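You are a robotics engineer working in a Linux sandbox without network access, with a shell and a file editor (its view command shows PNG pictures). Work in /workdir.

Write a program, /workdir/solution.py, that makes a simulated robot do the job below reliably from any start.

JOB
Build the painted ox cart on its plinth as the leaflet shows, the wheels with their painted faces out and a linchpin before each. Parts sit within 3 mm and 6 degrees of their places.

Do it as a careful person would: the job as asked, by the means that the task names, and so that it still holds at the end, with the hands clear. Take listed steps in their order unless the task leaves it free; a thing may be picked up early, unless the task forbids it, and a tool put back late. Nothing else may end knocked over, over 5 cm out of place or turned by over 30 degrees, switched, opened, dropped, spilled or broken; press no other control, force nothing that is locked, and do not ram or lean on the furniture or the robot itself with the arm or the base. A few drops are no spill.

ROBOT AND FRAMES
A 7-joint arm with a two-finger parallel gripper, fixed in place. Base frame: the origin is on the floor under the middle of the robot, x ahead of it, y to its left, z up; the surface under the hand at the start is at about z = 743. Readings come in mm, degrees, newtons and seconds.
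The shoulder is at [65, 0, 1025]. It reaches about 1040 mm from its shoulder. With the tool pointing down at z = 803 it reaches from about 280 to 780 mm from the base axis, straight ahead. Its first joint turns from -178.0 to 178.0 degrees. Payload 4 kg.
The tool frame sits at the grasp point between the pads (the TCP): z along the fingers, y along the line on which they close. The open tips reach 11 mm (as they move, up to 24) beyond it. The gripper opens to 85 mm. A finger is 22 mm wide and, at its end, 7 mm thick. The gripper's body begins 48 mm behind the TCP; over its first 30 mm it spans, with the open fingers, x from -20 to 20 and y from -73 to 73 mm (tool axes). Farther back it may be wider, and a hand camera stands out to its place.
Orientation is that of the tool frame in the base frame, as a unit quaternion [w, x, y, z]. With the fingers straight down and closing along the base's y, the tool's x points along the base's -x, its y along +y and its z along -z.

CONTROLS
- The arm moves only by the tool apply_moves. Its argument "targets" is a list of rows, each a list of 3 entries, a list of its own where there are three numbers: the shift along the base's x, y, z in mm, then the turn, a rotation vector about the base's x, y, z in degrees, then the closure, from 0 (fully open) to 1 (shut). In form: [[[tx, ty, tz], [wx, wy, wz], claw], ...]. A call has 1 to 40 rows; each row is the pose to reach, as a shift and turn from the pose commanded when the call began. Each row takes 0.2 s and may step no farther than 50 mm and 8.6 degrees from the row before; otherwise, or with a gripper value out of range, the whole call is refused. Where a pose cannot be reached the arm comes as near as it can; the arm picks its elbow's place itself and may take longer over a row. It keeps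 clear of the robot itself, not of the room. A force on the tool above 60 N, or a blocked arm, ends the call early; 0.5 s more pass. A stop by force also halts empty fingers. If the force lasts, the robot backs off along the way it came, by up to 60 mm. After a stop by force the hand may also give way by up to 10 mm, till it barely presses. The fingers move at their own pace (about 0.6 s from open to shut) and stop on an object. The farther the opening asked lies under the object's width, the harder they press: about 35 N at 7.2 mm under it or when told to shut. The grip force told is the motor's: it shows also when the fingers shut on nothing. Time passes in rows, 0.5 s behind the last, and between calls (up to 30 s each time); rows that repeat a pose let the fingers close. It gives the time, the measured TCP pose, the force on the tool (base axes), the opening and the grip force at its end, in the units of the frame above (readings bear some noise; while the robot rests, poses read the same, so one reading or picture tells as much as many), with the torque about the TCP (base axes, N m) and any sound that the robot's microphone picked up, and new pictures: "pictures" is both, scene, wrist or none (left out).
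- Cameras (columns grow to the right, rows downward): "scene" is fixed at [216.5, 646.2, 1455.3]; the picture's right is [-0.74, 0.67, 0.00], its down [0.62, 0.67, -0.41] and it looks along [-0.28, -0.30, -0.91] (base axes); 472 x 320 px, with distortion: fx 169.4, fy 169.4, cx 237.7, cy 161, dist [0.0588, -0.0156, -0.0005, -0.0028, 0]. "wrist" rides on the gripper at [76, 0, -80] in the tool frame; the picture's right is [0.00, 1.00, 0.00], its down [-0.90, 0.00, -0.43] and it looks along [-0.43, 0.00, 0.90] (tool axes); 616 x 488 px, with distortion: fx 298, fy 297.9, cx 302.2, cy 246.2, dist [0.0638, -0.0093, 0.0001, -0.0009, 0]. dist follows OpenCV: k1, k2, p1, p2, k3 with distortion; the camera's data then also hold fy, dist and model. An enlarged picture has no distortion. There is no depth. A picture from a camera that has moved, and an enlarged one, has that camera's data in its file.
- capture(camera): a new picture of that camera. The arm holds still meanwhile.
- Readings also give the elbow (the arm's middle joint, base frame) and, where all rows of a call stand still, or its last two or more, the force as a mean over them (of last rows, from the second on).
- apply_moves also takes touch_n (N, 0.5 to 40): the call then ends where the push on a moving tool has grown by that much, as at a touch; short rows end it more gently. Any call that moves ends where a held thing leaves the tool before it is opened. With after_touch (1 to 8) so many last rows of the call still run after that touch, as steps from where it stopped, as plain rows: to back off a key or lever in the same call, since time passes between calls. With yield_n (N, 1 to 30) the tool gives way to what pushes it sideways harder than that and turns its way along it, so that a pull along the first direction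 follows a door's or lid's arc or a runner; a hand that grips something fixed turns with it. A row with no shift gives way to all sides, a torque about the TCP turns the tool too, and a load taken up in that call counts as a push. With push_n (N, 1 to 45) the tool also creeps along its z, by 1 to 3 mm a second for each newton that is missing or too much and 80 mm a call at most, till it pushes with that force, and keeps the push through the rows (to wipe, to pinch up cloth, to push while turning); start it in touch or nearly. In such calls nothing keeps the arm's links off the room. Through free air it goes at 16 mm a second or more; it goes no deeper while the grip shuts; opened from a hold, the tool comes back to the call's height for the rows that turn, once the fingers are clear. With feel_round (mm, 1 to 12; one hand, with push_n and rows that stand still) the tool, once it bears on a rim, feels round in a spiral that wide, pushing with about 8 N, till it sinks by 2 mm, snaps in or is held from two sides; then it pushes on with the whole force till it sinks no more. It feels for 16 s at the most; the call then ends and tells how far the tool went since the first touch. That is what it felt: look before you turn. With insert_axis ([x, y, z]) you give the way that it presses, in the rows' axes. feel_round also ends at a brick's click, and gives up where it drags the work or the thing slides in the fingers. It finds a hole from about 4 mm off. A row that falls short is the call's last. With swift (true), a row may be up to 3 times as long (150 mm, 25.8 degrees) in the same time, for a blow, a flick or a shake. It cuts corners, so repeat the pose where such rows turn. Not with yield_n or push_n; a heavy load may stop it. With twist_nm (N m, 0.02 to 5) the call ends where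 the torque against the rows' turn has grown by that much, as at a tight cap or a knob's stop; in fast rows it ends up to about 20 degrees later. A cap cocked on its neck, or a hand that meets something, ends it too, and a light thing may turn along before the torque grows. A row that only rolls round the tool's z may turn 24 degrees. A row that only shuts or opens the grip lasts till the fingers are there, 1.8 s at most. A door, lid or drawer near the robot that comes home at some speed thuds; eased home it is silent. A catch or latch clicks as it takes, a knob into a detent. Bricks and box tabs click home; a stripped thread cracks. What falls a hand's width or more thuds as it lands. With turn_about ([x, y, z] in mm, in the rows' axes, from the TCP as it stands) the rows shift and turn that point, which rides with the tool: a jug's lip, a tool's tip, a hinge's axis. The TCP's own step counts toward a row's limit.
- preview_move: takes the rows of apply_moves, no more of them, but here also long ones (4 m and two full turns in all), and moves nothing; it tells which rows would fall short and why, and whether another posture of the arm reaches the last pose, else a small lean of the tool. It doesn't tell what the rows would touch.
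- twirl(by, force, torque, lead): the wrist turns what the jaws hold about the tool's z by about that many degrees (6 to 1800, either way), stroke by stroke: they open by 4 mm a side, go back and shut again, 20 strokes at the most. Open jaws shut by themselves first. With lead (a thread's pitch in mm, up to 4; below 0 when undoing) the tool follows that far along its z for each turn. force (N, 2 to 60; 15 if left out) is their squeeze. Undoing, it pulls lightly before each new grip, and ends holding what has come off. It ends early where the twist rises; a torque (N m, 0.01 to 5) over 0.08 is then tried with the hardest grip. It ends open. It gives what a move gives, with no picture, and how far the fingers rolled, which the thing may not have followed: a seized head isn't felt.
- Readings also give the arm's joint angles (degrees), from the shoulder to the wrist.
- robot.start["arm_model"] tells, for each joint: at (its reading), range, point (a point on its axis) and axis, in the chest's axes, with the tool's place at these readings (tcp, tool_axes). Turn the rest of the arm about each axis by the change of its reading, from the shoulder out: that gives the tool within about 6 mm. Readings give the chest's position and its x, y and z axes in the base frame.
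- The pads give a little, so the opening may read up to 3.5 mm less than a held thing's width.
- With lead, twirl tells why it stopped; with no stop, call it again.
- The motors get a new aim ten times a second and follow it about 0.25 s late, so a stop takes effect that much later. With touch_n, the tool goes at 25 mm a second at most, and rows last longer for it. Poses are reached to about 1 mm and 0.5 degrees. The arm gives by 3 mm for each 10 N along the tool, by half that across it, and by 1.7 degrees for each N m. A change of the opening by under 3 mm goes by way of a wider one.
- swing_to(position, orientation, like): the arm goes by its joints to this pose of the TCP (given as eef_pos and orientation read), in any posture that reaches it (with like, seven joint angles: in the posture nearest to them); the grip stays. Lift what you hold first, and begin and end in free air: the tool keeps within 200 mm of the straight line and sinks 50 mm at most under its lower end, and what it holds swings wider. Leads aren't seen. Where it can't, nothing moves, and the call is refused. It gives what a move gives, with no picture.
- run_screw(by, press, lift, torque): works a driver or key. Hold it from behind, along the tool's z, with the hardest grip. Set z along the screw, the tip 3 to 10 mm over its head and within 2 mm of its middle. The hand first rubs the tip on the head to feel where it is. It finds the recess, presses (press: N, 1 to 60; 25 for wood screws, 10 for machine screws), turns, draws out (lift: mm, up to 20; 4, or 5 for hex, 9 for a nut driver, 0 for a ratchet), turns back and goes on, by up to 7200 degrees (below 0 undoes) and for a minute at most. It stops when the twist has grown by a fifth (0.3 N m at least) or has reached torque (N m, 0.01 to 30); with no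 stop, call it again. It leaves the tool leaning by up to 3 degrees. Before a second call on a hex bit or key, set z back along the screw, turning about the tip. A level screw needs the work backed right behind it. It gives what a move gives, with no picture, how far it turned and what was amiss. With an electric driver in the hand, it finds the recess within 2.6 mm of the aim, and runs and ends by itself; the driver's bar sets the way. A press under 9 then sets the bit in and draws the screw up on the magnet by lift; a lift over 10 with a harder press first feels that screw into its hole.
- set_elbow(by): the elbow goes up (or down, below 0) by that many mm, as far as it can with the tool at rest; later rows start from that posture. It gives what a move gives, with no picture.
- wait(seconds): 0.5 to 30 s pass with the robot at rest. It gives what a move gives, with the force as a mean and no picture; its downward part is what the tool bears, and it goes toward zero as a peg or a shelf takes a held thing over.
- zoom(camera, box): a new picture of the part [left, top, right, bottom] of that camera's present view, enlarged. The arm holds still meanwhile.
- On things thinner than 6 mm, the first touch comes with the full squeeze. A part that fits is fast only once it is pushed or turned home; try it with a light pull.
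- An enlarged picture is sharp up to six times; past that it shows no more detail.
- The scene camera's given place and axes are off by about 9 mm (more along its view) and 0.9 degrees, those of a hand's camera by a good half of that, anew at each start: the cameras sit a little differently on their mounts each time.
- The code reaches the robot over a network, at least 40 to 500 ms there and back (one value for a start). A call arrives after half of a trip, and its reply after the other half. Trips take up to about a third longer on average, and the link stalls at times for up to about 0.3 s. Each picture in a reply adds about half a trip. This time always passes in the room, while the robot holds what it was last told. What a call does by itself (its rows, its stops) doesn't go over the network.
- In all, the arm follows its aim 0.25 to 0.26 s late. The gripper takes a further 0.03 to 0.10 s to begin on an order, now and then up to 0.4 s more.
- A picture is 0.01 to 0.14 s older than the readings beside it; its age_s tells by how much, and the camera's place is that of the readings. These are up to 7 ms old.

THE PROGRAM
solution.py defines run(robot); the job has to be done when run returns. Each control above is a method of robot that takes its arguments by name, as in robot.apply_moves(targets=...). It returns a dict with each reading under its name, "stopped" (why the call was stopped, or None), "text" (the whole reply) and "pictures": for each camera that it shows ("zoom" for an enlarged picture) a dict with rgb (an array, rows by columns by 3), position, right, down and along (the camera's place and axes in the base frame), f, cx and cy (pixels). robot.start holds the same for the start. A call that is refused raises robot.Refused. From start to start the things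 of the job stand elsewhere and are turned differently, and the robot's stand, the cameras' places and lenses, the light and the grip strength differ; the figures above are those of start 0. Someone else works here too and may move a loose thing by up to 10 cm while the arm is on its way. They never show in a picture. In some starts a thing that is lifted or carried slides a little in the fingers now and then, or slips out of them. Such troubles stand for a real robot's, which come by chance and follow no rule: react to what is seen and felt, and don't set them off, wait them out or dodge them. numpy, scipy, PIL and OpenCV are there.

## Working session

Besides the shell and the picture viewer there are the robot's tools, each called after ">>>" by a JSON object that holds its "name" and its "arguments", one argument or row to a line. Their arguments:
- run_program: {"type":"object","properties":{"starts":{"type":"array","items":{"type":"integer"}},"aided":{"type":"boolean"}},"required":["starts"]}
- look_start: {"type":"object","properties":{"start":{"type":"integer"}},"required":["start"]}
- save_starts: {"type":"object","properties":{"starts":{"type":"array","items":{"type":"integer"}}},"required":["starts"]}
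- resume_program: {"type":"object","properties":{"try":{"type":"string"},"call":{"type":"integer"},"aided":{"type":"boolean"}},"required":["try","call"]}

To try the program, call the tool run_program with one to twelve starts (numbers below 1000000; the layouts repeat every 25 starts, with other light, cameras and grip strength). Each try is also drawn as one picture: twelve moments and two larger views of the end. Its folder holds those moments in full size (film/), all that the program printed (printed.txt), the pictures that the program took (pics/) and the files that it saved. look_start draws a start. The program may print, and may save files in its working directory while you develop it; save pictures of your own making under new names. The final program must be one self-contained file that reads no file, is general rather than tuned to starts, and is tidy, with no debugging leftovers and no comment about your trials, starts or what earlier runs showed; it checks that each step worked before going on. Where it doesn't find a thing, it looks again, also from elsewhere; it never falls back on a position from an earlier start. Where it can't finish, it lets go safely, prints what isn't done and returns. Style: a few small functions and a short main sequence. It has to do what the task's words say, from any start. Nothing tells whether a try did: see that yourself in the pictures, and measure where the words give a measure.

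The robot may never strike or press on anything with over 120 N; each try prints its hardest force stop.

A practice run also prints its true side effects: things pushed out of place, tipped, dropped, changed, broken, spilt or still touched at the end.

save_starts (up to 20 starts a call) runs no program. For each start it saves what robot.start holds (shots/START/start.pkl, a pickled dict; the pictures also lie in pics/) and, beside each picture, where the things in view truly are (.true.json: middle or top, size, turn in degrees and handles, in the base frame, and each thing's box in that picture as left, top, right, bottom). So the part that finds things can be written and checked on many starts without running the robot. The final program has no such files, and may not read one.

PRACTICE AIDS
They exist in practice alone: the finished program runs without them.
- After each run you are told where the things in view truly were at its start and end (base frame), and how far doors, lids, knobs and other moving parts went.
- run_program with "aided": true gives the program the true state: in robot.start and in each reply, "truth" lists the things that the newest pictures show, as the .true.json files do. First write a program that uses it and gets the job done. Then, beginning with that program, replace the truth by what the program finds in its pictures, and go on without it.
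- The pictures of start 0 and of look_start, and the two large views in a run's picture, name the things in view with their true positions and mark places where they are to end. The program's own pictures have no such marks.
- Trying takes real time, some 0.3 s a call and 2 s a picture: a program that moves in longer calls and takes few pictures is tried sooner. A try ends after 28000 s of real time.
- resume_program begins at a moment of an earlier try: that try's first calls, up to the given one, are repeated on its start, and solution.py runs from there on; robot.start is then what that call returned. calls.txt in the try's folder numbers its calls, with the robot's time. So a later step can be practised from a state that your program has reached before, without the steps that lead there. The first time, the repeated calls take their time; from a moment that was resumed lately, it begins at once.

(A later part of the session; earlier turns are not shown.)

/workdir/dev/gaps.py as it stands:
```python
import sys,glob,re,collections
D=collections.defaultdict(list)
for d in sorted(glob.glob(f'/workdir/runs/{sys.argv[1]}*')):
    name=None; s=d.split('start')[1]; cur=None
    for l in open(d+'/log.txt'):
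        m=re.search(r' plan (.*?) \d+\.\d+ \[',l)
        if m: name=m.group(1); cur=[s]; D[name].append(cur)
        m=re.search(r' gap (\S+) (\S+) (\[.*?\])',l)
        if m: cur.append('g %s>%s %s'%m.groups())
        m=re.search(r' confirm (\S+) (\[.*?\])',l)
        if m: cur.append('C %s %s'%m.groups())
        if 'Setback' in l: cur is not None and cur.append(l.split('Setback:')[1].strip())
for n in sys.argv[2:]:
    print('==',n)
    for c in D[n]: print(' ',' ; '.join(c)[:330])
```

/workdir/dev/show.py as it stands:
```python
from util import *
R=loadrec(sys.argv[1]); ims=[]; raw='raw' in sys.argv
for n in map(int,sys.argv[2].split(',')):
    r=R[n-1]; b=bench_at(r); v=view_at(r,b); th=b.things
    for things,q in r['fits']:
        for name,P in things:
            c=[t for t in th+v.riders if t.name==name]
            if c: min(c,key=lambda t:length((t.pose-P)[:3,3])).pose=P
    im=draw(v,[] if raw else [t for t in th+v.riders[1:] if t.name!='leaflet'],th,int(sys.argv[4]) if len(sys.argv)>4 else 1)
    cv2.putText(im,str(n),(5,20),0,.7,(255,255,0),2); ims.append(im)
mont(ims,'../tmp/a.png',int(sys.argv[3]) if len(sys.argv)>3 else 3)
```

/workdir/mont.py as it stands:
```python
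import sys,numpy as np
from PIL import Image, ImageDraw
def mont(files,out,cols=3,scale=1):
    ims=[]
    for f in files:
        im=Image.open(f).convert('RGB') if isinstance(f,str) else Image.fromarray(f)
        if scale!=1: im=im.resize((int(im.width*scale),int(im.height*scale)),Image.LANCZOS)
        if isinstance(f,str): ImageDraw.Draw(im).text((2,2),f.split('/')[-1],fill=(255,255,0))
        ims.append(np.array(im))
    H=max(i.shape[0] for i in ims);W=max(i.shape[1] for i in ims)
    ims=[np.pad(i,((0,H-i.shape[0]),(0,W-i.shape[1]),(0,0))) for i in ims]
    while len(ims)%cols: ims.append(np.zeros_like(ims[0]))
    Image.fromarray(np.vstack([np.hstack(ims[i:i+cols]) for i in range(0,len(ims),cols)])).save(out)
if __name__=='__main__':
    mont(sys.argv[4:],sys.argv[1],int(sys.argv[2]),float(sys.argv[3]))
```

View /workdir/tmp/a.png

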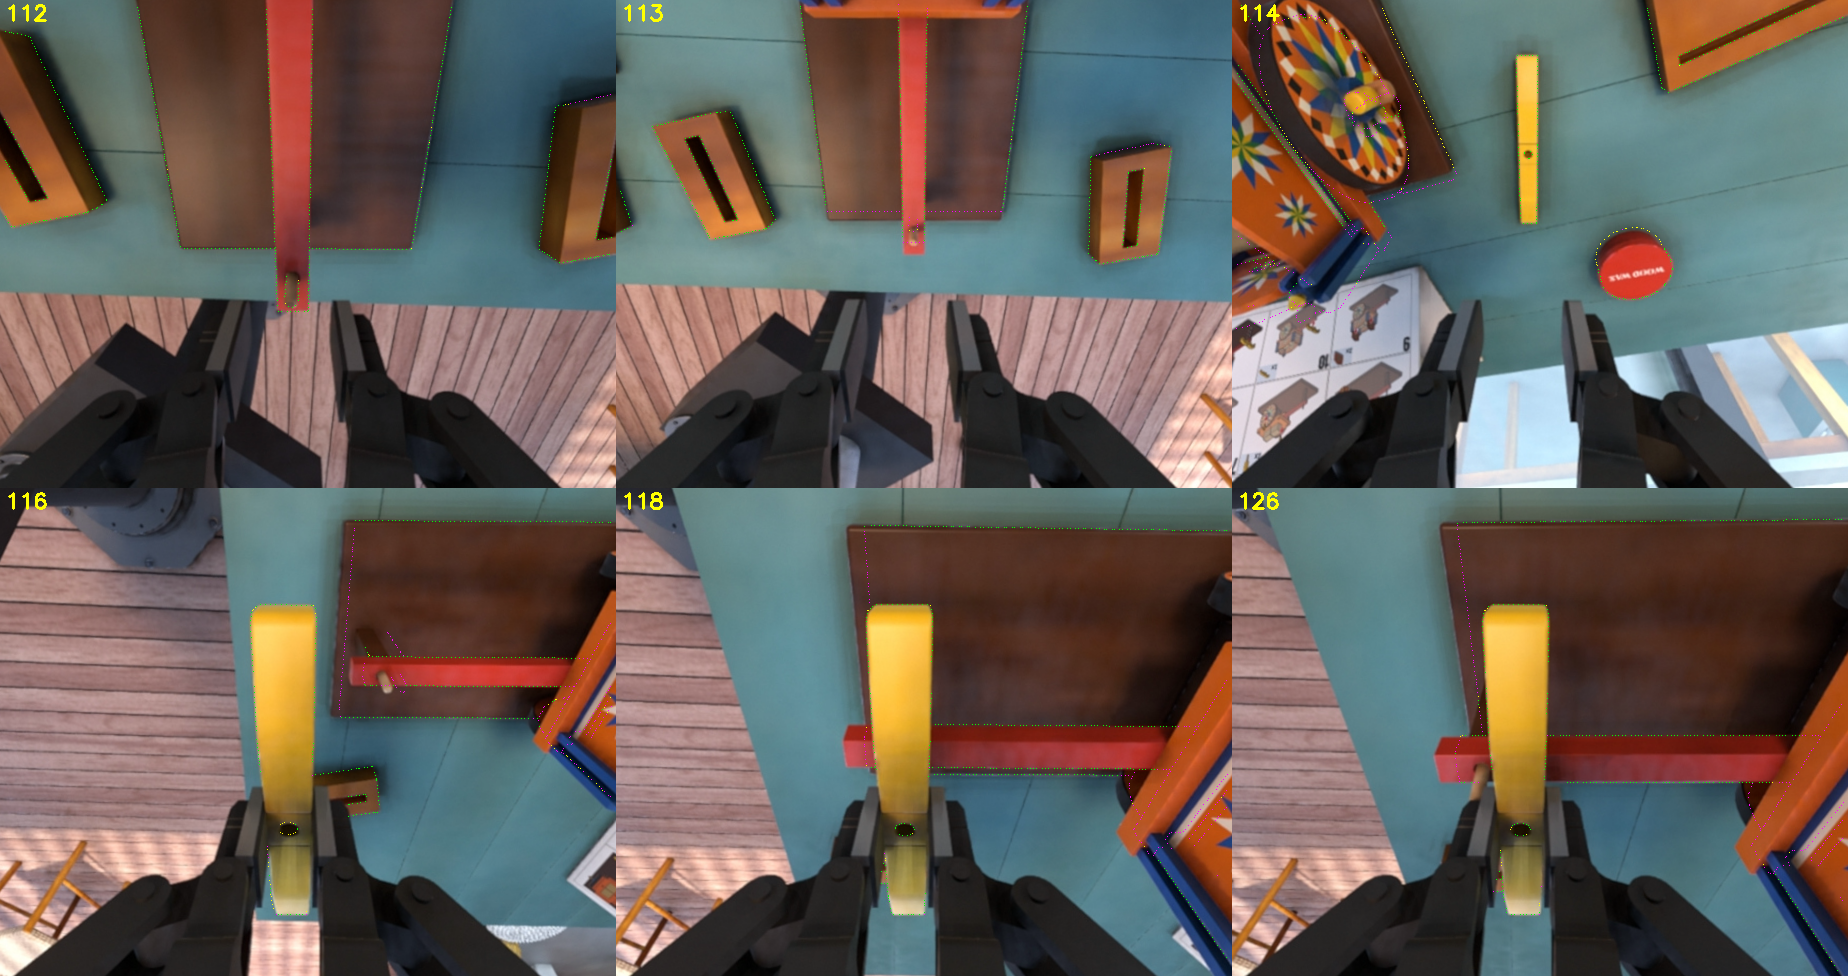

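```bash
cd /workdir && grep " c4\(3[6-9]\|4[0-9]\) " runs/023_start17/log.txt | cut -c1-200 | grep -v look; grep " c3\(7[2-9]\|8[0-3]\) " runs/023_start17/log.txt | cut -c1-200 | grep -v look;  python dev/gaps.py 023 stake "long board" "short board" | cut -c1-240 | awk 'length($0)>125 || /==/'
```

```text
 987.7 c436    . apply (2, [0.0, 0.0, 0.0], 0.62)  [516.3 298.6 975.2 | 179.8 -0.3 137.1] e [ 0.4  0.5 -1.1] w32.1 F [0.1, -0.4, 0.4] 
 993.0 c437    . swing   [419.9 195.4 972.4 | -180.0 -0.3 46.9] e [-0.2 -0.  -0.5] w32.1 F [-0.3, -0.4, -0.6] 
 993.0 c438      fit [111] plinth 16 q 0.99 n 290 [-0.32  0.44  0.    0.    0.    0.4 ]
 993.0 c438      fit [111] yoke 1 q 0.00 n 0 [0. 0. 0. 0. 0. 0.]
 993.0 c438      fit [111] wheel rest 1 q 0.91 n 167 [-0.25 -0.61  0.    0.    0.    0.02]
 993.0 c438      fit [111] wheel rest 1 q 1.00 n 199 [ 0.02  0.12  0.    0.    0.   -0.04]
 995.1 c439    . apply (4, [0.4, -0.2, -74.8], 0.62)  [420.4 195.3 898.7 | -179.9 -0.0 46.8] e [-0.   0.   0.6] w32.1 F [0.1, 0.1, -0.4] 
 995.1 c440      fit [112] plinth 16 q 0.97 n 351 [0.17 0.18 0.   0.   0.   0.03]
 995.1 c440      fit [111, 112] plinth 16 q 0.98 n 639 [-0.06 -0.07  0.    0.    0.   -0.01]
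 996.8 c441    . apply (1, [0.1, 0.1, -3.0], 0.62)  [419.9 195.4 896.0 | -179.9 -0.2 46.8] e [-0.6  0.   0.9] w32.1 F [0.7, 0.5, 0.4] 
 999.8 c442    . apply (11, [0.0, -0.0, -30.1], 0.62) {'touch_n': 4.0} [419.6 195.3 864.7 | -179.9 -0.0 46.9] e [-0.9 -0.1 -0.3] w32.1 F [0.2, 0.2, 0.1] 
1002.4 c443    . apply (9, [0.0, 0.0, -25.0], 0.62) {'touch_n': 4.0} [421.1 195.2 840.9 | -179.9 -0.2 46.9] e [ 0.6 -0.2  0.9] w32.1 F [0.1, 0.5, -0.4] 
1004.0 c444    . apply (2, [0.0, 0.0, 0.0], 1.0)  [420.7 195.6 840.9 | -179.9 -0.2 46.9] e [0.2 0.2 0.9] w15.9 F [-1.7, 2.0, -0.3] 
1007.2 c445    . apply (12, [34.0, 33.5, 0.0], 1.0)  [450.5 222.8 839.8 | -179.8 1.0 46.9] e [-4.  -6.1 -0.2] w15.9 F [-9.5, -7.3, 4.7] 
1009.0 c446    . apply (2, [0.0, 0.0, 0.0], 0.62)  [450.5 222.8 839.8 | -179.8 1.0 46.9] e [0. 0. 0.] w31.3 F [-0.2, -0.8, 0.1] 
1011.2 c447    . apply (7, [0.0, 0.0, 25.0], 0.62) {'touch_n': 8} [454.9 228.6 865.7 | 179.8 0.1 46.9] e [4.4 5.8 0.9] w31.3 F [-0.4, 0.3, 0.4] 
1013.2 c448    . apply (6, [0.0, 0.0, 117.4], 0.62)  [453.5 229.3 982.4 | 179.8 0.1 46.9] e [-1.4  0.7 -0.7] w31.3 F [1.1, 0.0, -0.6] 
1013.2 c449      fit [113] plinth 16 q 0.73 n 281 [ 0.78 -0.84  0.    0.    0.    0.01]
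1013.2 c449 plan yoke 1.32 [527.6 541.4 774.8 | -180.0 10.0 -148.8] lean 10.00 16 32 [0.0 0.0 0.0 | 0.0 0.0 0.0] 0
 840.0 c372      fit [96] plinth 14 q 0.91 n 291 [-0.04  0.82  0.    0.    0.    0.19]
 840.0 c372      fit [96] yoke 1 q 0.00 n 0 [0. 0. 0. 0. 0. 0.]
 840.0 c372      fit [96] wheel rest 1 q 0.85 n 155 [-0.26 -0.67  0.    0.    0.    0.09]
 840.0 c372      fit [96] wheel rest 1 q 1.00 n 188 [-0.16  0.04  0.    0.    0.    0.01]
 842.2 c373    . apply (4, [0.3, 0.5, -74.8], 0.62)  [448.5 216.6 898.3 | 179.9 0.2 47.1] e [ 0.4 -0.7  0.2] w32.0 F [0.0, 0.9, -0.8] 
 842.2 c374      fit [97] plinth 14 q 0.93 n 351 [ 0.2  -0.06  0.    0.    0.    0.09]
 842.2 c374      fit [96, 97] plinth 14 q 0.94 n 638 [-0.04 -0.03  0.    0.    0.   -0.04]
 843.9 c375    . apply (1, [0.2, -0.2, -3.0], 0.62)  [449.0 216.8 895.0 | 179.9 0.0 47.6] e [ 0.6 -0.3 -0.1] w32.0 F [-0.1, 0.3, -0.2] 
 846.9 c376    . apply (11, [0.0, -0.0, -30.1], 0.62) {'touch_n': 4.0} [447.6 217.6 864.7 | 179.9 0.0 47.6] e [-0.8  0.5 -0.3] w32.0 F [-0.3, -0.3, 0.6] 
 849.5 c377    . apply (9, [0.0, 0.0, -25.0], 0.62) {'touch_n': 4.0} [448.2 217.2 839.8 | 179.9 0.0 47.6] e [-0.2  0.1 -0.2] w32.0 F [0.1, -0.1, -0.3] 
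 850.9 c378    . apply (2, [0.0, 0.0, 0.0], 1.0)  [448.3 217.3 839.6 | 179.9 0.0 47.5] e [-0.1  0.2 -0.4] w16.2 F [-0.8, 0.0, 0.2] 
 853.9 c379    . apply (11, [-32.3, -23.6, 0.0], 1.0)  [420.1 195.5 839.6 | 179.8 -0.5 47.3] e [ 4.   2.  -0.4] w16.2 F [5.8, 5.1, -1.6] 
 855.7 c380    . apply (2, [0.0, 0.0, 0.0], 0.62)  [419.9 195.3 839.7 | 179.8 -0.5 47.0] e [ 3.8  1.8 -0.3] w31.5 F [-0.1, 0.4, 0.5] 
 857.9 c381    . apply (7, [0.0, 0.0, 25.0], 0.62) {'touch_n': 8} [416.4 193.3 865.6 | 180.0 -0.1 47.5] e [ 0.3 -0.2  0.6] w31.5 F [-0.1, 0.1, -0.4] 
 859.9 c382    . apply (6, [0.0, 0.0, 117.9], 0.62)  [416.4 193.4 983.5 | 180.0 -0.1 47.6] e [ 0.3 -0.1  0.6] w31.5 F [-0.4, 0.5, 0.3] 
 859.9 c383      fit [98] plinth 14 q 0.98 n 278 [ 5.01  1.43  0.    0.    0.   -0.6 ]
 859.9 c383 plan short board 0.72 [291.4 526.4 809.7 | 180.0 10.0 -35.5] lean 10.00 5 21 [0.0 -0.0 0.0 | 0.0 0.0 0.0] 0
== stake
== long board
== short board
```

```bash
cd /workdir && grep -n "plan linchpin" runs/023_start13/log.txt | cut -c1-150; awk '/plan linchpin/{n++} n==2' runs/023_start13/log.txt | cut -c1-220 | grep -v "look\|  fit" | head -60
```

```text
289: 292.4 c147 plan linchpin 7.13 [184.1 447.0 771.2 | 180.0 40.0 63.5] lean 40.00 12 28 [0.0 0.0 0.0 | 0.0 0.0 -0.0] 0
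341: 340.3 c175 plan linchpin 8.31 [220.8 331.5 772.2 | 180.0 -30.0 25.6] lean 30.00 12 28 [0.0 -0.0 0.0 | 0.0 0.0 0.0] 0
448: 480.2 c245 plan linchpin 7.60 [463.6 590.0 771.2 | 180.0 40.0 -159.8] lean 40.00 12 22 [0.0 0.0 0.0 | 0.0 0.0 -0.0] 0
 340.3 c175 plan linchpin 8.31 [220.8 331.5 772.2 | 180.0 -30.0 25.6] lean 30.00 12 28 [0.0 -0.0 0.0 | 0.0 0.0 0.0] 0
 343.0 c176    . apply (5, [0.0, 0.0, 82.5], 0.67)  [609.5 354.0 984.8 | 179.6 -49.4 107.7] e [ 1.8 -0.4  1.4] w28.4 F [0.9, -0.5, 0.9] 
 348.6 c177    . swing   [351.0 370.5 944.3 | -175.5 -0.6 57.0] e [-0.2  0.2  0.1] w28.4 F [-0.4, -0.2, 0.4] 
 354.2 c178    . swing   [220.7 331.5 986.0 | 179.8 -30.0 25.8] e [-0.1 -0.   0.3] w28.4 F [0.7, 0.3, 0.6] 
 355.4 c179    . apply (3, [0.0, 0.0, -45.0], 0.67)  [220.6 330.3 938.5 | 179.7 -29.9 25.8] e [-0.2 -1.2 -2.2] w28.4 F [0.4, 1.1, -0.1] 
 357.8 c181    . apply (8, [0.3, -0.1, -143.5], 0.67)  [222.7 332.0 796.9 | 179.9 -30.2 26.4] e [ 1.6  0.5 -0.3] w28.4 F [-0.2, -1.2, 0.1] 
 358.7 c183    . apply (1, [-0.2, -0.4, 0.0], 0.67)  [222.3 331.0 798.5 | 180.0 -30.2 25.9] e [ 1.4 -0.1  1.3] w28.4 F [0.5, 0.5, -0.4] 
 361.1 c184    . apply (9, [0.0, 0.0, -25.0], 0.67) {'touch_n': 4.0} [220.0 330.3 771.7 | 180.0 -30.2 25.9] e [-0.9 -0.8 -0.5] w28.4 F [-0.6, 0.0, 0.1] 
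 362.3 c185    . apply (2, [0.0, 0.0, 0.0], 1.0)  [220.0 330.2 771.8 | 180.0 -30.2 25.9] e [-0.9 -0.9 -0.4] w11.3 F [-0.4, -0.4, 0.5] 
 364.5 c186    . apply (8, [0.0, 0.0, 28.0], 1.0)  [221.3 331.2 799.8 | 179.9 -30.1 25.9] e [ 0.4  0.1 -0.4] w11.3 F [0.3, 0.4, 0.5] 
 366.8 c187    . apply (8, [0.0, 0.0, 142.4], 1.0)  [219.1 330.4 942.6 | 179.9 -30.1 25.8] e [-1.8 -0.7 -0. ] w11.3 F [-0.6, -0.5, -0.6] 
 371.6 c188    . swing   [356.3 429.0 956.4 | 139.1 3.9 86.1] e [-0.2 -0.  -0.4] w11.3 F [0.4, 0.3, 0.2] 
 376.3 c189    . swing   [443.9 460.9 957.3 | 179.7 59.7 146.6] e [ 0.2 -0.2  0.3] w11.3 F [-0.7, 0.1, -0.3] 
 376.3 c190   held 50 linchpin [-0.1 -0.  -1.5  0.1 -0.  -0.1] Terr [-1.7  0.6  0.3] tilt 1
 378.7 c191    . apply (4, [38.4, 59.1, -5.0], 1.0)  [481.4 520.5 951.9 | 179.7 60.0 147.3] e [-0.7  0.4 -0.1] w11.3 F [-0.4, 0.6, 0.1] 
 384.7 c192    . apply (27, [-0.0, -0.1, -78.8], 1.0) {'touch_n': 5} [481.4 520.0 872.0 | 179.7 59.9 147.1] e [-0.6 -0.1 -1.2] w11.3 F [-0.5, -0.2, -0.4] 
 384.7 c193   held 51 linchpin [ 0.   0.1 -1.2 -0.   0.2  0. ] Terr [-1.8  0.8 -0.2] tilt 1
 386.8 c194    . apply (3, [-0.2, -0.4, -6.7], 1.0) {'touch_n': 5} [481.3 519.3 867.5 | 179.8 59.9 147.3] e [-0.6 -0.4  0.9] w11.3 F [-0.7, 0.8, -0.4] 
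 386.8 c195   held 52 linchpin [ 0.8  0.1 -4.3 -0.  -0.1 -0. ] Terr [-3.4  2.8  1.2] tilt 1
 389.2 c196    . apply (2, [2.5, -1.6, -2.9], 1.0) {'touch_n': 5} [483.7 518.5 863.1 | 179.8 60.0 147.2] e [-0.6  0.4 -0.6] w11.3 F [-0.1, -1.0, -0.6] 
 391.0 c197    . apply (18, [0.0, 0.0, -23.0], 1.0) {'touch_n': 3} [483.6 518.6 860.3 | 179.7 60.0 147.3] e [-0.7  0.5 19.6] w11.3 F [0.5, -0.7, 1.1] stopped in row 6: the force on the tool changed by as much as was aske
 391.0 c198   held 53 linchpin [-0.1  0.  -1.4 -0.   0.1  0. ] Terr [-1.8  1.4  0.3] tilt 1
 403.1 c199    . apply (2, [0.0, 0.0, 0.0], 1.0) {'push_n': 2.5, 'feel_round': 3, 'insert_axis': [0.0, 0.0, -1.0]} [484.4 522.7 847.5 | 177.6 60.9 148.0] e [  0.1   4.6 -12.8] w11.3 F [-0.3, -0.1, 0.8] stopped in row 2: 
 403.1 c199      TEXT time: 403.1 / eef_pos: [484.4, 522.7, 847.5] / orientation: [0.492, 0.227, 0.831, -0.122] / ft_force: [-0.3, -0.1, 0.8] / mean force: [0.45, 0.49, 2.18] / ft_torque: [-0.03, -0.02, -0.01] / gripper_
 403.1 c200   held 54 linchpin [-0.1  0.  -1.  -0.   0.   0. ] Terr [-2.8  1.3 -0.3] tilt 7
 403.1 c200 gap 16.98 4.35 [1.3 6.1 4.3 | 1.2 -0.9 3.4] [-0.11  0.03 -0.98 -0.02  0.01  0.01]
 404.9 c201    . apply (2, [-3.4, -3.2, 2.9], 1.0) {'touch_n': 5} [483.4 522.9 847.9 | 178.4 60.4 147.5] e [ 2.4  3.4 -2.5] w11.9 F [0.2, 0.1, 0.8] stopped in row 2: the force on the tool changed by as much as was asked;
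 405.7 c202    . apply (1, [0.0, 0.0, 3.0], 1.0)  [484.6 522.7 851.1 | 179.1 60.5 147.6] e [0.6 0.4 0.2] w11.9 F [-0.9, -0.3, 0.5] 
 407.5 c203    . apply (8, [0.0, 0.0, -10.3], 1.0) {'touch_n': 3} [483.6 522.8 847.1 | 179.1 60.6 147.6] e [-0.4  0.5  6.5] w11.9 F [1.4, 0.0, 0.7] stopped in row 6: the force on the tool changed by as much as was asked;
 407.5 c203 gap 3.80 3.80 [0.5 4.9 3.8 | 0.5 -0.6 1.7] [-0.11  0.03 -0.98 -0.02  0.01  0.01]
 408.6 c204    . apply (2, [-3.0, -2.7, 2.7], 1.0) {'touch_n': 5} [483.3 522.0 847.7 | 179.6 60.0 146.8] e [ 2.3  2.5 -2.1] w11.9 F [0.6, 0.2, 0.7] stopped in row 2: the force on the tool changed by as much as was asked;
 409.4 c205    . apply (1, [0.0, 0.0, 3.0], 1.0)  [483.0 522.4 850.5 | 179.6 59.9 146.2] e [-0.4  0.6 -0.1] w11.9 F [0.8, 0.1, -0.4] 
 411.4 c206    . apply (8, [0.0, 0.0, -9.5], 1.0) {'touch_n': 3} [484.9 522.4 847.5 | 179.6 59.9 146.2] e [1.9 0.  6.5] w11.9 F [0.9, -0.1, 1.1] stopped in row 7: the force on the tool changed by as much as was asked; th
 411.4 c206 gap 3.96 3.96 [1.7 4.6 4.0 | 0.2 0.1 -0.1] [-0.11  0.03 -0.98 -0.02  0.01  0.01]
 412.6 c207    . apply (2, [-2.0, -3.0, 2.5], 1.0) {'touch_n': 5} [483.1 521.2 848.8 | 179.5 60.0 146.2] e [ 2.1  1.8 -1.2] w11.9 F [1.9, 1.7, 1.2] stopped in row 2: the force on the tool changed by as much as was asked;
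 413.4 c208    . apply (1, [0.0, 0.0, 3.0], 1.0)  [483.0 521.1 851.8 | 179.7 59.9 146.4] e [ 0.7 -0.3  0.4] w11.9 F [-0.9, -0.7, -0.6] 
 414.9 c209    . apply (9, [0.0, 0.0, -10.8], 1.0) {'touch_n': 3} [482.5 521.5 848.0 | 179.4 60.0 146.3] e [0.2 0.1 7.4] w11.9 F [1.5, 1.6, -0.7] stopped in row 5: the force on the tool changed by as much as was asked; t
 414.9 c209 gap 4.49 4.49 [0.2 2.6 4.5 | 0.3 0.0 0.0] [-0.11  0.03 -0.98 -0.02  0.01  0.01]
 416.1 c210    . apply (2, [0.0, 0.0, 0.0], 0.67)  [481.5 520.8 848.1 | 179.3 59.9 146.2] e [-0.8 -0.6  0.1] w27.9 F [0.6, 0.3, 0.3] 
 418.1 c211    . apply (7, [0.0, 0.0, 25.0], 0.67) {'touch_n': 8} [482.2 521.1 873.8 | 179.3 59.9 146.2] e [-0.1 -0.3  0.8] w27.9 F [0.4, -0.3, 0.6] 
 419.2 c212    . apply (3, [0.0, 0.0, 41.5], 0.67)  [482.0 520.1 917.0 | 179.3 59.9 146.2] e [-0.3 -1.3  2.5] w27.9 F [0.3, 0.2, -0.2] 
 419.2 c213 confirm 0.08 [-0.0 0.4 -0.0 | -0.0 0.0 -0.0]
 421.8 c214    . apply (7, [0.0, 0.0, 132.5], 0.67)  [481.6 521.3 1046.6 | 179.7 59.8 146.6] e [-0.7 -0.1 -0.4] w27.9 F [0.5, -0.1, -0.6] 
 425.4 c215    . swing   [468.8 497.3 1033.4 | -179.9 0.2 99.4] e [ 0.2 -0.5  0. ] w27.9 F [-0.9, -0.6, -0.2] 
 427.0 c216    . apply (5, [25.4, 30.9, -79.5], 0.67)  [493.2 528.8 954.3 | -179.9 0.2 99.5] e [-0.8  0.   0.4] w27.9 F [-0.4, -1.6, 0.4] 
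 428.1 c218    . apply (2, [-12.7, -15.5, 34.5], 0.67)  [481.1 513.8 986.5 | -180.0 0.2 99.4] e [-0.2  0.5 -1.9] w27.9 F [-0.1, 0.3, -0.3] 
 433.7 c219    . swing   [506.9 491.7 988.1 | -179.9 0.2 -0.5] e [ 0.7 -0.1 -0.3] w27.9 F [0.1, -1.4, 0.8] 
 434.8 c220    . apply (2, [13.4, 14.8, -34.5], 0.67)  [519.0 508.6 953.1 | 180.0 0.2 -0.5] e [-0.7  2.  -0.8] w27.9 F [0.1, -0.1, -0.7] 
 434.8 c221 confirm 0.05 [0.1 0.8 -0.0 | -0.1 0.0 -0.0]
 434.8 c221 PRINT Looking for the linchpin.
 436.4 c222    . apply (2, [-13.4, -14.8, 34.5], 0.67)  [506.6 491.9 988.1 | -179.9 0.1 -0.5] e [ 0.4  0.1 -0.3] w27.9 F [0.8, 0.2, -0.2] 
 439.6 c223    . swing   [518.5 530.7 1017.4 | -179.8 -10.1 49.4] e [ 0.2 -0.3  0.4] w27.9 F [0.0, -0.2, -0.2] 
 444.9 c225    . swing   [515.3 480.6 1017.3 | 179.9 -25.0 124.2] e [0.  0.3 0.3] w27.9 F [0.5, -0.2, 0.0] 
 450.2 c227    . swing   [486.1 491.7 987.7 | 179.9 -0.8 49.2] e [ 0.3 -0.5 -0.3] w27.9 F [-0.3, -0.1, 0.8] 
 455.4 c228    . swing   [468.5 520.2 1016.9 | 179.9 -25.0 -25.5] e [-0.1 -0.3 -0.1] w27.9 F [-1.2, -0.2, -0.1] 
 455.4 c229 locate linchpin [58, 59, 60] 1.00 [481.7 597.0 749.7 | 160.0 90.0 0.0] Terr [ 0.7 -0.4  0.7] tilt 90 t3
 461.1 c230    . swing   [468.6 572.3 989.3 | -180.0 -9.6 3.9] e [ 0.  -0.2 -0.6] w27.9 F [0.4, -0.1, 0.3] 
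 462.7 c231    . apply (5, [17.4, 24.4, -90.0], 0.67)  [487.3 598.4 900.2 | -180.0 -9.8 3.9] e [1.3 1.4 0.3] w27.9 F [0.3, 0.4, 0.5] 
 463.5 c232    . apply (1, [0.0, 0.0, -3.4], 0.67)  [487.0 597.1 897.2 | -179.9 -9.8 3.8] e [1.  0.1 0.7] w27.9 F [0.1, -0.8, 0.6] 
 464.4 c234    . apply (1, [0.0, 0.0, 3.4], 0.67)  [486.9 597.5 899.4 | -179.9 -9.8 3.9] e [ 0.9  0.5 -0.5] w27.9 F [1.1, 0.7, 0.3] 
```

```bash
cd /workdir && cat dev/crop.py dev/inh.py dev/util.py; grep -h "held .* linchpin" runs/023_start*/log.txt | awk '{ $1="";$2="";$3=""; print}' | sed 's/linchpin//' | cut -c1-90 | head -120 | paste - - | cut -c1-170
```

```text
from util import *
# python crop.py RUN n1,n2 x0,y0,x1,y1 scale cols [raw]
R=loadrec(sys.argv[1]); ims=[]; raw='raw' in sys.argv; S=int(sys.argv[4]); x0,y0,x1,y1=map(int,sys.argv[3].split(','))
for n in map(int,sys.argv[2].split(',')):
    r=R[n-1]; b=bench_at(r); v=view_at(r,b); th=b.things
    for things,q in r['fits']:
        for name,P in things:
            c=[t for t in th+v.riders if t.name==name]
            if c and not ('prior' in sys.argv): min(c,key=lambda t:length((t.pose-P)[:3,3])).pose=P
    im=draw(v,[] if raw else [t for t in th+v.riders[1:] if t.name!='leaflet'],th,S)[y0*S:y1*S,x0*S:x1*S].copy()
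    cv2.putText(im,str(n),(5,20),0,.7,(255,255,0),2); ims.append(im)
mont(ims,'../tmp/a.png',int(sys.argv[5]))
from util import *
# in-hand history per carried part
for run in sys.argv[1:]:
    R=loadrec(run); print(run); last=None; line=''
    for r in R:
        if not r['held']:
            if line: print(line)
            line=''; last=None; continue
        if last is None: last=r['in_hand']; line='  %-11s n%-3d w%.1f'%(r['held'],r['n'],r['width'])
        f=[(q,P) for things,q in r['fits'] for name,P in things if name==r['held'] and len(things)==1]
        if not f: continue
        q,P=max(f,key=lambda x:x[0]); ih=inv(r['tool'])@P; pad=np.array([0,0,tip_reach(r['width'])-6])
        d=put(ih@inv(last),pad)-pad; t=turn_between(last,ih)
        line+=' | %.2f x%.1f z%.1f p%.1f'%(q,d[0],d[2],t[1])
    if line: print(line)
import glob,json,sys,pickle,time,os
import numpy as np
from PIL import Image
np.set_printoptions(suppress=True,precision=2,linewidth=160)
for _f in sorted(glob.glob('/workdir/src/*.py')): exec(compile(open(_f).read(),_f,'exec'))
sys.path.insert(0,'/workdir')
from mont import mont
def loadpic(f):
    d=json.load(open(f[:-3]+'json')); d={k:(np.array(v) if isinstance(v,list) else v) for k,v in d.items()}; d['rgb']=np.array(Image.open(f).convert('RGB')); return d
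CAM0=pose_of([77,0,-82],np.c_[[0,1,0],[-.9023,0,-.431],[-.431,0,.9023]])
def loadview(f,lens,w=85):
    v=View(loadpic(f),lens); v.name=f; v.riders=[Thing('hand',v.reported@inv(CAM0),hand_shape(w))]; return v
def draw(v,things,scene,S=1,crop=None):
    im=cv2.resize(np.clip(v.rgb,0,255).astype(np.uint8),None,fx=S,fy=S,interpolation=cv2.INTER_CUBIC)
    for t in things:
        P,N,a,b=outline(t,v,scene)
        if not len(P): continue
        uv=v.project(put(t.pose,P)); off,w=match_edges(v,uv,N,a,b,3)
        for p,o,ww in zip(uv,off,w):
            c=(0,255,0) if ww>0 and abs(o)<1.2 else (255,255,0) if ww>0 else (255,0,255)
            x,y=((p+.5)*S-.5).round().astype(int); im[y:y+1+(S>1),x:x+1+(S>1)]=c
    return im
def desc(M):
    return '%7.1f %7.1f %6.1f | %6.1f %6.1f %6.1f'%(*M[:3,3],*Rotation.from_matrix(M[:3,:3]).as_euler('xyz',degrees=True))
def loadrec(run):
    d=sorted(glob.glob(f'/workdir/runs/{run}*'))[0]
    return pickle.load(open(d+'/rec.pkl','rb'))
class FakeRobot: start=pickle.load(open('/workdir/shots/0/start.pkl','rb'))
def bench_at(r):
    b=Bench(FakeRobot); b.groups=[[Thing(*t) for t in g] for g in r['groups']]; b.lens.mount=r['mount']; b.lens.gains=r['gains']
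    b.arm.reading=dict(b.arm.reading); b.arm.reading.update(eef_pos=r['tool'][:3,3],orientation=np.roll(Rotation.from_matrix(r['tool'][:3,:3]).as_quat(),1),gripper_width=r['width'])
    if r['held']: b.held=Held(Thing(r['held'],r['tool']@r['in_hand']),r.get('anchor',r['in_hand']),round(r['width']),GRIPPED); b.held.at=r['in_hand']
    return b
def view_at(r,b=None):
    b=b or bench_at(r); p=dict(r['pic']); p['rgb']=cv2.imdecode(p['rgb'],1); return View(p,b.lens,b.load(r['tool']))
   50  [ 0.1 0.5 -1.2 -0.4 0.3 0.2] Terr [ 0. -1.9 0.7] tilt 1	   51  [-0.5 0.5 1.4 -0.5 -0.4 0.2] Terr [-1.6 -0.1 0.3] tilt 1
   52  [-0.4 0.2 -1.1 -0.2 -0.1 0.1] Terr [ 0. -1.1 1.5] tilt 1	   56  [-0.5 0.9 0.7 -0.1 0. 0.6] Terr [-1. 0. -0.6] tilt 90
   57  [-1.2 0.8 1.8 -0.1 0. 0.5] Terr [-1.2 0.6 -1.5] tilt 90	   58  [-0.8 0.8 2. -0.2 -0.2 0.6] Terr [-1. 0.7 -0.7] tilt 90
   62  [0. 0. 0. 0. 0. 0.] Terr [-0.5 0.5 -2. ] tilt 0	   63  [0. 0. 0. 0. 0. 0.] Terr [ 0.2 0.5 -1.7] tilt 0
   64  [0. 0. 0. 0. 0. 0.] Terr [-0.3 0.1 -1.8] tilt 0	   54  [ 0.3 -0.5 1.4 0. -0. -0.3] Terr [-1.2 -0. -1. ] tilt 0
   55  [-0.2 -0.6 1.9 0. -0.1 -0.4] Terr [-1.3 0.6 -2.4] tilt 1	   56  [ 0.4 -0.4 0.9 0. -0.1 -0.3] Terr [-0.2 0.2 -0.5] tilt 1
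   60  [ 0.2 0.1 2.2 -0. 2.9 0.1] Terr [ 1.1 -1. -3.1] tilt 0	   61  [-0.1 0.1 2.1 -0. 3. 0.1] Terr [ 1.6 -0.9 -3. ] tilt 3
   62  [-0.1 0.1 2.1 -0. 3.2 0.1] Terr [ 0.9 -1.2 -3. ] tilt 3	   63  [-0.1 0.2 2.7 -0. 3. 0.1] Terr [ 0.9 -1.6 -3.1] tilt 3
   64  [-0.2 0.2 0.9 0. 0.2 0.1] Terr [-0.3 -0.1 -1.9] tilt 2	   48  [ 0.2 -0.1 -2.1 0.2 0.3 -0.1] Terr [ 1.8 -1.9 0.4] tilt 1
   49  [-0. -0.1 -1. 0.1 0.1 -0.1] Terr [ 0.6 -0.6 0.1] tilt 1	   50  [-0.1 -0.1 -2.1 0.1 0.1 -0.1] Terr [ 2.1 -1.5 0.2] tilt 1
   54  [ 0.6 0.2 2.3 -0.1 -1.4 -0. ] Terr [ 1.6 -0.1 -0.1] tilt 1	   55  [ 0.2 0.1 2.6 -0. -0.2 0.1] Terr [ 1.4 -0.4 0.2] tilt 1
   56  [ 0.3 -0.1 2.6 0.1 -0.2 0.2] Terr [ 1.9 -1. 0.8] tilt 1	   44  [ 0.1 0.3 -0.2 -0. -0.1 0.1] Terr [ 1.1 -0.3 0. ] tilt 0
   45  [ 0.3 0.1 0. 0. -0.5 0.1] Terr [ 0.5 -0.5 0.7] tilt 0	   46  [-0.3 0.1 -0.5 -0. 0.5 0.1] Terr [ 0.1 -1. 0.3] tilt 0
   50  [-0.1 -0. -1.5 0.1 -0. -0.1] Terr [-1.7 0.6 0.3] tilt 1	   51  [ 0. 0.1 -1.2 -0. 0.2 0. ] Terr [-1.8 0.8 -0.2] tilt 1
   52  [ 0.8 0.1 -4.3 -0. -0.1 -0. ] Terr [-3.4 2.8 1.2] tilt 1	   53  [-0.1 0. -1.4 -0. 0.1 0. ] Terr [-1.8 1.4 0.3] tilt 1
   54  [-0.1 0. -1. -0. 0. 0. ] Terr [-2.8 1.3 -0.3] tilt 7	   66  [ 0.8 0.3 2.1 -0. -0.9 0.2] Terr [ 1. -1. -1.3] tilt 1
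   67  [ 0.6 0.4 3.1 -0.1 -0. 0.3] Terr [ 1.6 -1.2 -1.8] tilt 1	   68  [ 0.7 0.4 3. -0.1 -0.7 0.2] Terr [ 0.8 -1.8 -2. ] tilt 0
   165  [ 0.1 0.3 -3.1 -0. -0. 0.2] Terr [-0.8 -2.6 -0.5] tilt 1	   166  [-0.8 -0.3 -0.6 0.1 -0.1 -0.3] Terr [ 0. -0.7 0.1] tilt 1
   167  [-0.4 -0.3 -0.6 0.1 -0.2 -0.2] Terr [-0.2 -1.3 -0.8] tilt 1	   173  [ 0.9 -0. 0.5 0. -0.5 -0. ] Terr [0.6 0.3 0.4] tilt 90
   174  [ 1.1 -0.1 0.2 -0. -0.2 -0.1] Terr [-0.2 -0.4 0.4] tilt 91	   175  [ 0.7 -0.2 0.6 -0. 0. -0.3] Terr [ 0.4 0.3 -0.4] tilt 91
   179  [0.9 0.4 0.3 0. 0.4 0.2] Terr [-0.3 -1.1 -1.3] tilt 0	   180  [ 0.7 0.3 0.5 -0. 0.2 0.2] Terr [ 0.1 -1.4 -0.4] tilt 0
   181  [ 0.9 0.4 -0.4 0. 0.4 0.3] Terr [ 0.1 -0.7 -0.6] tilt 0	   45  [ 0.4 0.4 1.2 -0.2 0.2 0.1] Terr [-0.9 -1. -0.2] tilt 2
   46  [ 0. -0.4 1. 0.3 0.1 -0.2] Terr [0.5 0.2 0.5] tilt 2	   47  [ 0.1 -0.2 0.7 0.1 0.1 -0.1] Terr [ 0. 0. -0.3] tilt 1
   53  [ 1.6 0.5 0.7 -0.1 -0.6 0.2] Terr [-0.8 -0.8 1.3] tilt 0	   54  [ 0.6 0.3 3.3 -0.2 0.3 -0. ] Terr [ 0.1 -2.5 0.2] tilt 1
   55  [ 0.6 0.3 3.3 -0.2 0.3 -0. ] Terr [-0. -2.8 -0.5] tilt 0	   48  [-0.1 0.2 1.5 -0. -0.5 0.1] Terr [ 0.4 0.7 -0.5] tilt 1
   49  [ 0.6 -0.1 6.7 0. 1.1 -0. ] Terr [-2.3 4.3 -3.6] tilt 1	   50  [-0.3 0.3 1.6 -0. -0.1 0.2] Terr [ 0.4 0.3 -1.8] tilt 1
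   54  [-0.1 0.3 1.2 -0.2 -0.1 0.1] Terr [ 0.3 -0.1 1.2] tilt 0	   55  [-0. 0. 0.5 -0. 0. -0. ] Terr [0.1 0.1 1.1] tilt 1
   56  [-0.2 0. 1.2 -0. 0.2 0. ] Terr [ 0.1 -0.1 0.9] tilt 1	   57  [-0.1 0.2 1.5 -0.1 -0.1 0.1] Terr [0.6 0. 0.5] tilt 1
   58  [ 0.2 0. 0.7 0. 0. -0. ] Terr [0.3 0.3 1.2] tilt 1	   46  [ 1.1 0.4 3.6 -0.3 0.2 0.3] Terr [0.6 2.6 0.7] tilt 0
   47  [ 0.9 -0. 3.4 0. 0.3 0. ] Terr [0.8 2.7 0.6] tilt 1	   48  [ 0.9 -0.1 3.1 0.1 0.2 -0.1] Terr [0.5 2.5 0.6] tilt 0
   52  [ 0.6 -0.3 1.8 -0. -1.3 0.4] Terr [-0.1 0.7 -0.7] tilt 90	   53  [ 0.9 -0.2 0.8 -0. -1.2 0.2] Terr [0.2 0.5 0.2] tilt 89
   54  [ 1. -0.1 0.6 0. -0.9 0.1] Terr [-0.1 0. 0.4] tilt 89	   60  [-0.2 0.1 -0.4 -0. 0.4 0.1] Terr [-0.5 1.9 2.5] tilt 2
   61  [-0.1 0.4 -1.2 0. 0.1 0.2] Terr [-1.3 1.7 3.9] tilt 2	   62  [-0.2 0.3 -1.8 0. -0.1 0.2] Terr [-0.5 2.6 3.4] tilt 2
   63  [-0.1 0.3 -1.2 0. -0.2 0.2] Terr [-0.9 2.5 3.5] tilt 1	   64  [-0.4 0.1 -1.2 0. 0.5 0.1] Terr [-0.5 1.7 3.3] tilt 1
   54  [ 0.5 0.5 -0.1 -0.1 -0.2 0.2] Terr [ 0.3 -0.6 0.8] tilt 0	   55  [ 0.1 0.2 0.5 -0. 0.2 0.1] Terr [-0.2 0. 0.4] tilt 1
   56  [ 0.3 0.1 -0.2 -0. -0.3 0. ] Terr [ 0.8 -0.4 0.9] tilt 1	   57  [ 0.6 0.3 -0.1 0. -0.1 0.2] Terr [ 0.1 -0.7 0.6] tilt 1
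   58  [ 0.5 0.6 -0.4 -0. 0. 0.4] Terr [ 2.1 -1.6 0.7] tilt 6	   62  [ 1.2 0.3 1.4 0. -0.9 0.4] Terr [ 0.4 -0.8 -0.2] tilt 1
   63  [ 1.2 0.3 2.3 -0.1 0.1 -0. ] Terr [ 1.9 -1.2 0.3] tilt 1	   64  [ 1.3 0.5 1.9 -0.2 0.2 0.1] Terr [ 1.3 -1.1 0.1] tilt 1
   50  [ 0.2 0.1 -1.8 -0.1 0.1 0.1] Terr [ 1.8 -1.9 1. ] tilt 2	   51  [ 0.4 0.1 0.1 -0.1 0.2 0.1] Terr [ 0.4 -1.4 -0. ] tilt 2
   52  [ 0.3 0. -0.7 -0. 0.2 0. ] Terr [ 1.1 -1.8 0.2] tilt 2	   56  [-0. -0.2 0.1 0.4 -0.3 0.3] Terr [-1. -0.5 0.4] tilt 90
   57  [ 0.3 1. -0.2 -0.6 0.5 0.1] Terr [-0.6 -0.2 0.4] tilt 91	   58  [ 0.1 0.9 -0.5 -1.4 1.1 -0.7] Terr [-0.5 0.1 0.1] tilt 90
   59  [ 0.8 0.8 -0.8 -1.4 1. -0.7] Terr [-0. -0.4 1. ] tilt 89	   71  [-1. 0.4 3.5 -0.1 2.9 0.2] Terr [ 1.3 -1.7 -4. ] tilt 1
   72  [-1.1 0.4 2.9 -0. 3.3 0.2] Terr [ 1.1 -2. -3.8] tilt 3	   73  [-1.1 0.4 3.2 -0.1 3.3 0.2] Terr [ 1.2 -1.8 -3.9] tilt 3
   74  [-0.4 0.4 3.4 -0.1 0. 0.2] Terr [ 0. -0.7 -4. ] tilt 2	   75  [-0.1 0.1 -0.1 -0. -0.2 0.1] Terr [-0.7 -0.4 -0.8] tilt 1
   48  [-0.8 -0.5 3.4 0.3 -0.6 -0.3] Terr [ 1.8 -1.9 0.9] tilt 1	   49  [-0.3 -0.1 2.4 0.1 -0.1 -0.1] Terr [ 0.6 -0.9 0.6] tilt 0
   50  [-0.6 -0.3 3.3 0.2 -0.3 -0.2] Terr [ 2. -1.5 1.3] tilt 0	   51  [-0.4 -0.3 1.6 0.1 -0.1 -0.1] Terr [ 0. -0.4 1.3] tilt 1
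   52  [-0.2 -0.1 2.8 0.1 -0.1 -0.1] Terr [ 1.3 -1.8 0.5] tilt 0	   56  [-0.7 0.3 0.4 0.1 -0.2 -0.2] Terr [-0.2 -0.5 -0.1] tilt 90
   57  [-0.6 0.2 0.3 0. -0.1 -0.1] Terr [-0.2 -0.6 -0.2] tilt 90	   58  [ 1.2 0.2 -1.9 0.1 0.1 -0.1] Terr [-0.4 0.1 2.9] tilt 90
   64  [ 0.1 -0.3 0.8 0. -1.2 -0.2] Terr [-1. 0.2 -1.5] tilt 1	   65  [-0.8 -0.4 1.9 0.1 -0.1 -0.2] Terr [-0.9 0.9 -2.8] tilt 1
   66  [-0.3 -0.4 1.1 0. -0.4 -0.2] Terr [-0.3 -0.6 -1.6] tilt 0	   54  [ 0.8 0.2 2.1 -0. -1.4 0.1] Terr [-0.7 1.8 -1.5] tilt 1
   55  [ 0.3 -0.2 1.4 -0. -0.2 -0.1] Terr [-0.9 1.9 -1. ] tilt 1	   56  [ 0.4 -0.2 3. 0. 0.1 -0.1] Terr [-0.5 2.6 -2.2] tilt 0
   60  [ 0.3 -0.3 0.4 0.1 -0.3 -0. ] Terr [ 0.4 0.4 -0. ] tilt 0	   61  [ 0.2 -0.3 0.6 0.1 0.1 -0. ] Terr [ 0.4 0.1 -0. ] tilt 0
   62  [ 0.5 -0.3 1.1 0. 0.1 -0.1] Terr [0.3 0.5 0.1] tilt 0	
```

```bash
cd /workdir && grep " c3\(4[1-9]\|[56][0-9]\|7[0-7]\) " runs/023_start15/log.txt | cut -c1-190 | grep -v "look\|swing\|apply ([0-9]*, .*)  \[" | head -50; cd dev; python show.py 023_start15 120,121,122,123,124,126 3 1
```

```text
 810.1 c341      fit [118] plinth 4 q 0.84 n 564 [-0.35  0.44  0.    0.    0.   -0.16]
 810.1 c341      fit [118] wheel 1 q 0.71 n 72 [-0.24  0.24 -0.43 -0.64 -0.04  0.55]
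 810.1 c341 confirm 0.71 [-0.3 -0.3 -0.5 | -0.0 -0.6 0.5]
 823.5 c346      fit [119] plinth 5 q 0.99 n 305 [0.4  0.09 0.   0.   0.   0.26]
 823.5 c346      fit [119] yoke 1 q 1.00 n 36 [0.15 0.19 0.   0.   0.   0.42]
 823.5 c346      fit [119] board rack 5 q 0.00 n 0 [0. 0. 0. 0. 0. 0.]
 823.5 c346      fit [119] wheel rest 1 q 0.90 n 110 [-0.37 -0.43  0.    0.    0.   -0.22]
 823.5 c346      fit [119] wheel rest 2 q 0.69 n 209 [-0.26 -0.31  0.    0.    0.   -0.06]
 823.5 c346      fit [119] tin 1 q 0.00 n 0 [0. 0. 0. 0. 0. 0.]
 823.5 c346      fit [119] linchpin 1 q 0.00 n 0 [0. 0. 0. 0. 0. 0.]
 823.5 c346      fit [119] linchpin 1 q 0.00 n 0 [0. 0. 0. 0. 0. 0.]
 825.2 c348      fit [120] plinth 5 q 0.99 n 344 [0.03 0.22 0.   0.   0.   0.01]
 825.2 c348      fit [119, 120] plinth 5 q 0.98 n 653 [-0.02 -0.13  0.    0.    0.   -0.03]
 829.3 c350    . apply (10, [0.0, 0.0, -30.0], 0.62) {'touch_n': 4.0} [377.0 -92.1 865.4 | 180.0 -0.1 6.2] e [ 0.5 -0.3  0.3] w32.6 F [0.0, 0.1, 0.6] 
 831.8 c351    . apply (9, [0.0, 0.0, -25.0], 0.62) {'touch_n': 4.0} [375.5 -91.8 839.9 | 180.0 0.0 6.2] e [-1.  -0.  -0.2] w32.6 F [0.8, 0.2, -0.1] 
 838.2 c355    . apply (7, [0.0, 0.0, 25.0], 0.62) {'touch_n': 8} [367.4 -94.3 865.6 | 179.9 -0.1 6.1] e [0.4 0.7 0.5] w31.6 F [-0.3, 0.5, 0.6] 
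 839.9 c357      fit [121] plinth 5 q 0.99 n 290 [4.44 0.59 0.   0.   0.   0.63]
 839.9 c357 plan wheel 0.66 [350.1 73.9 872.1 | 180.0 0.0 -179.8] lean 0.00 12 28 [-0.0 0.0 0.0 | 0.0 0.0 0.0] 0
 849.7 c360      fit [122] wheel rest 2 q 0.69 n 171 [-0.08  0.47  0.    0.    0.   -0.11]
 849.7 c360      fit [122] wheel 1 q 0.59 n 74 [-0.03  0.02  0.    0.    0.    0.02]
 849.7 c360      fit [122] plinth 5 q 0.86 n 332 [-0.04  0.34  0.    0.    0.   -0.1 ]
 849.7 c360      fit [122] yoke 1 q 0.92 n 66 [1.2  0.36 0.   0.   0.   0.05]
 849.7 c360      fit [122] board rack 5 q 0.90 n 160 [ 0.33  0.89  0.    0.    0.   -0.05]
 849.7 c360      fit [122] stake rack 5 q 0.75 n 328 [-0.15  0.75  0.    0.    0.   -0.07]
 849.7 c360      fit [122] linchpin 1 q 0.91 n 32 [0.3  0.32 0.   0.   0.   0.14]
 852.0 c362      fit [123] wheel rest 2 q 0.68 n 197 [ 0.16  0.15  0.    0.    0.   -0.02]
 852.0 c362      fit [122, 123] wheel rest 2 q 0.67 n 372 [-0.08 -0.07  0.    0.    0.   -0.  ]
 852.0 c362      fit [122, 123] wheel 1 q 0.55 n 169 [-0.01  0.02  0.    0.    0.    0.03]
 853.4 c363    . apply (1, [0.1, 0.1, 0.0], 0.67) {'touch_n': 4.0} [349.5 74.2 896.4 | -179.8 0.1 -179.9] e [-0.6 -0.3 -0.7] w27.6 F [0.2, 0.1, 0.9] 
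 855.8 c364    . apply (9, [0.0, -0.0, -25.0], 0.67) {'touch_n': 4.0} [350.1 74.4 872.8 | -179.8 0.1 -179.9] e [ 0.  -0.1  0.7] w27.6 F [0.5, 0.7, -0.5] 
 871.9 c370   held 124 wheel [-0.2  0.5  0.4 -0.4 -0.1  0.7] Terr [-1.3  5.7  0.5] tilt 89
 871.9 c370      fit [124] plinth 5 q 0.92 n 531 [-0.12 -0.1   0.    0.    0.   -0.14]
 871.9 c370      fit [124] axle 1 q 1.00 n 42 [ 0.1  -0.09  0.    0.    0.   -0.16]
 883.0 c372    . apply (40, [0.5, -0.1, -149.2], 1.0) {'touch_n': 5} [567.9 43.3 888.4 | -179.5 -0.0 7.3] e [ 0.3 -0.2 -0.3] w12.0 F [0.5, 0.1, -0.7] 
 883.0 c373   held 125 wheel [ 0.3  0.1 -3.   0.   0.7  0.2] Terr [ 0.4  5.8 10.4] tilt 90
 883.0 c373      fit [125] plinth 5 q 0.63 n 378 [-0.15 -0.45  0.    0.    0.    0.14]
 883.0 c373      fit [124, 125] plinth 5 q 0.79 n 908 [-0.04  0.28  0.    0.    0.   -0.12]
 883.0 c373      fit [124, 125] axle 1 q 0.88 n 123 [ 0.1  -0.04  0.    0.    0.   -0.12]
 885.3 c374    . apply (3, [0.2, -7.3, -3.3], 1.0) {'touch_n': 5} [567.7 36.8 885.9 | -179.8 0.7 6.7] e [-0.   0.6  0.6] w12.0 F [-0.4, 1.3, 1.0] 
 885.3 c375   held 126 wheel [ 0.7  0.2 -7.8  0.1  1.3  0.3] Terr [ 1.3  5.9 15.8] tilt 90
 885.3 c375      fit [126] plinth 5 q 0.78 n 375 [ 0.21 -0.64  0.    0.    0.    0.05]
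 885.3 c375      fit [124, 125, 126] plinth 5 q 0.75 n 1269 [-0.14  0.53  0.    0.    0.   -0.02]
 885.3 c375      fit [125, 126] axle 1 q 0.85 n 154 [ 0.15 -0.26  0.    0.    0.    0.05]
 888.0 c376    . apply (2, [0.0, -2.3, -4.8], 1.0) {'touch_n': 5} [567.9 36.0 881.4 | -179.9 1.0 6.7] e [0.2 2.  0.9] w12.0 F [-0.9, 3.7, 0.8] 
 891.1 c377 PRINT Setback: a part slipped out of the fingers.
 891.1 c377 DROPPED wheel [570.5 12.2 820.2 | -0.2 0.1 96.5]
 891.1 c377 PRINT Looking for the wheel.
```

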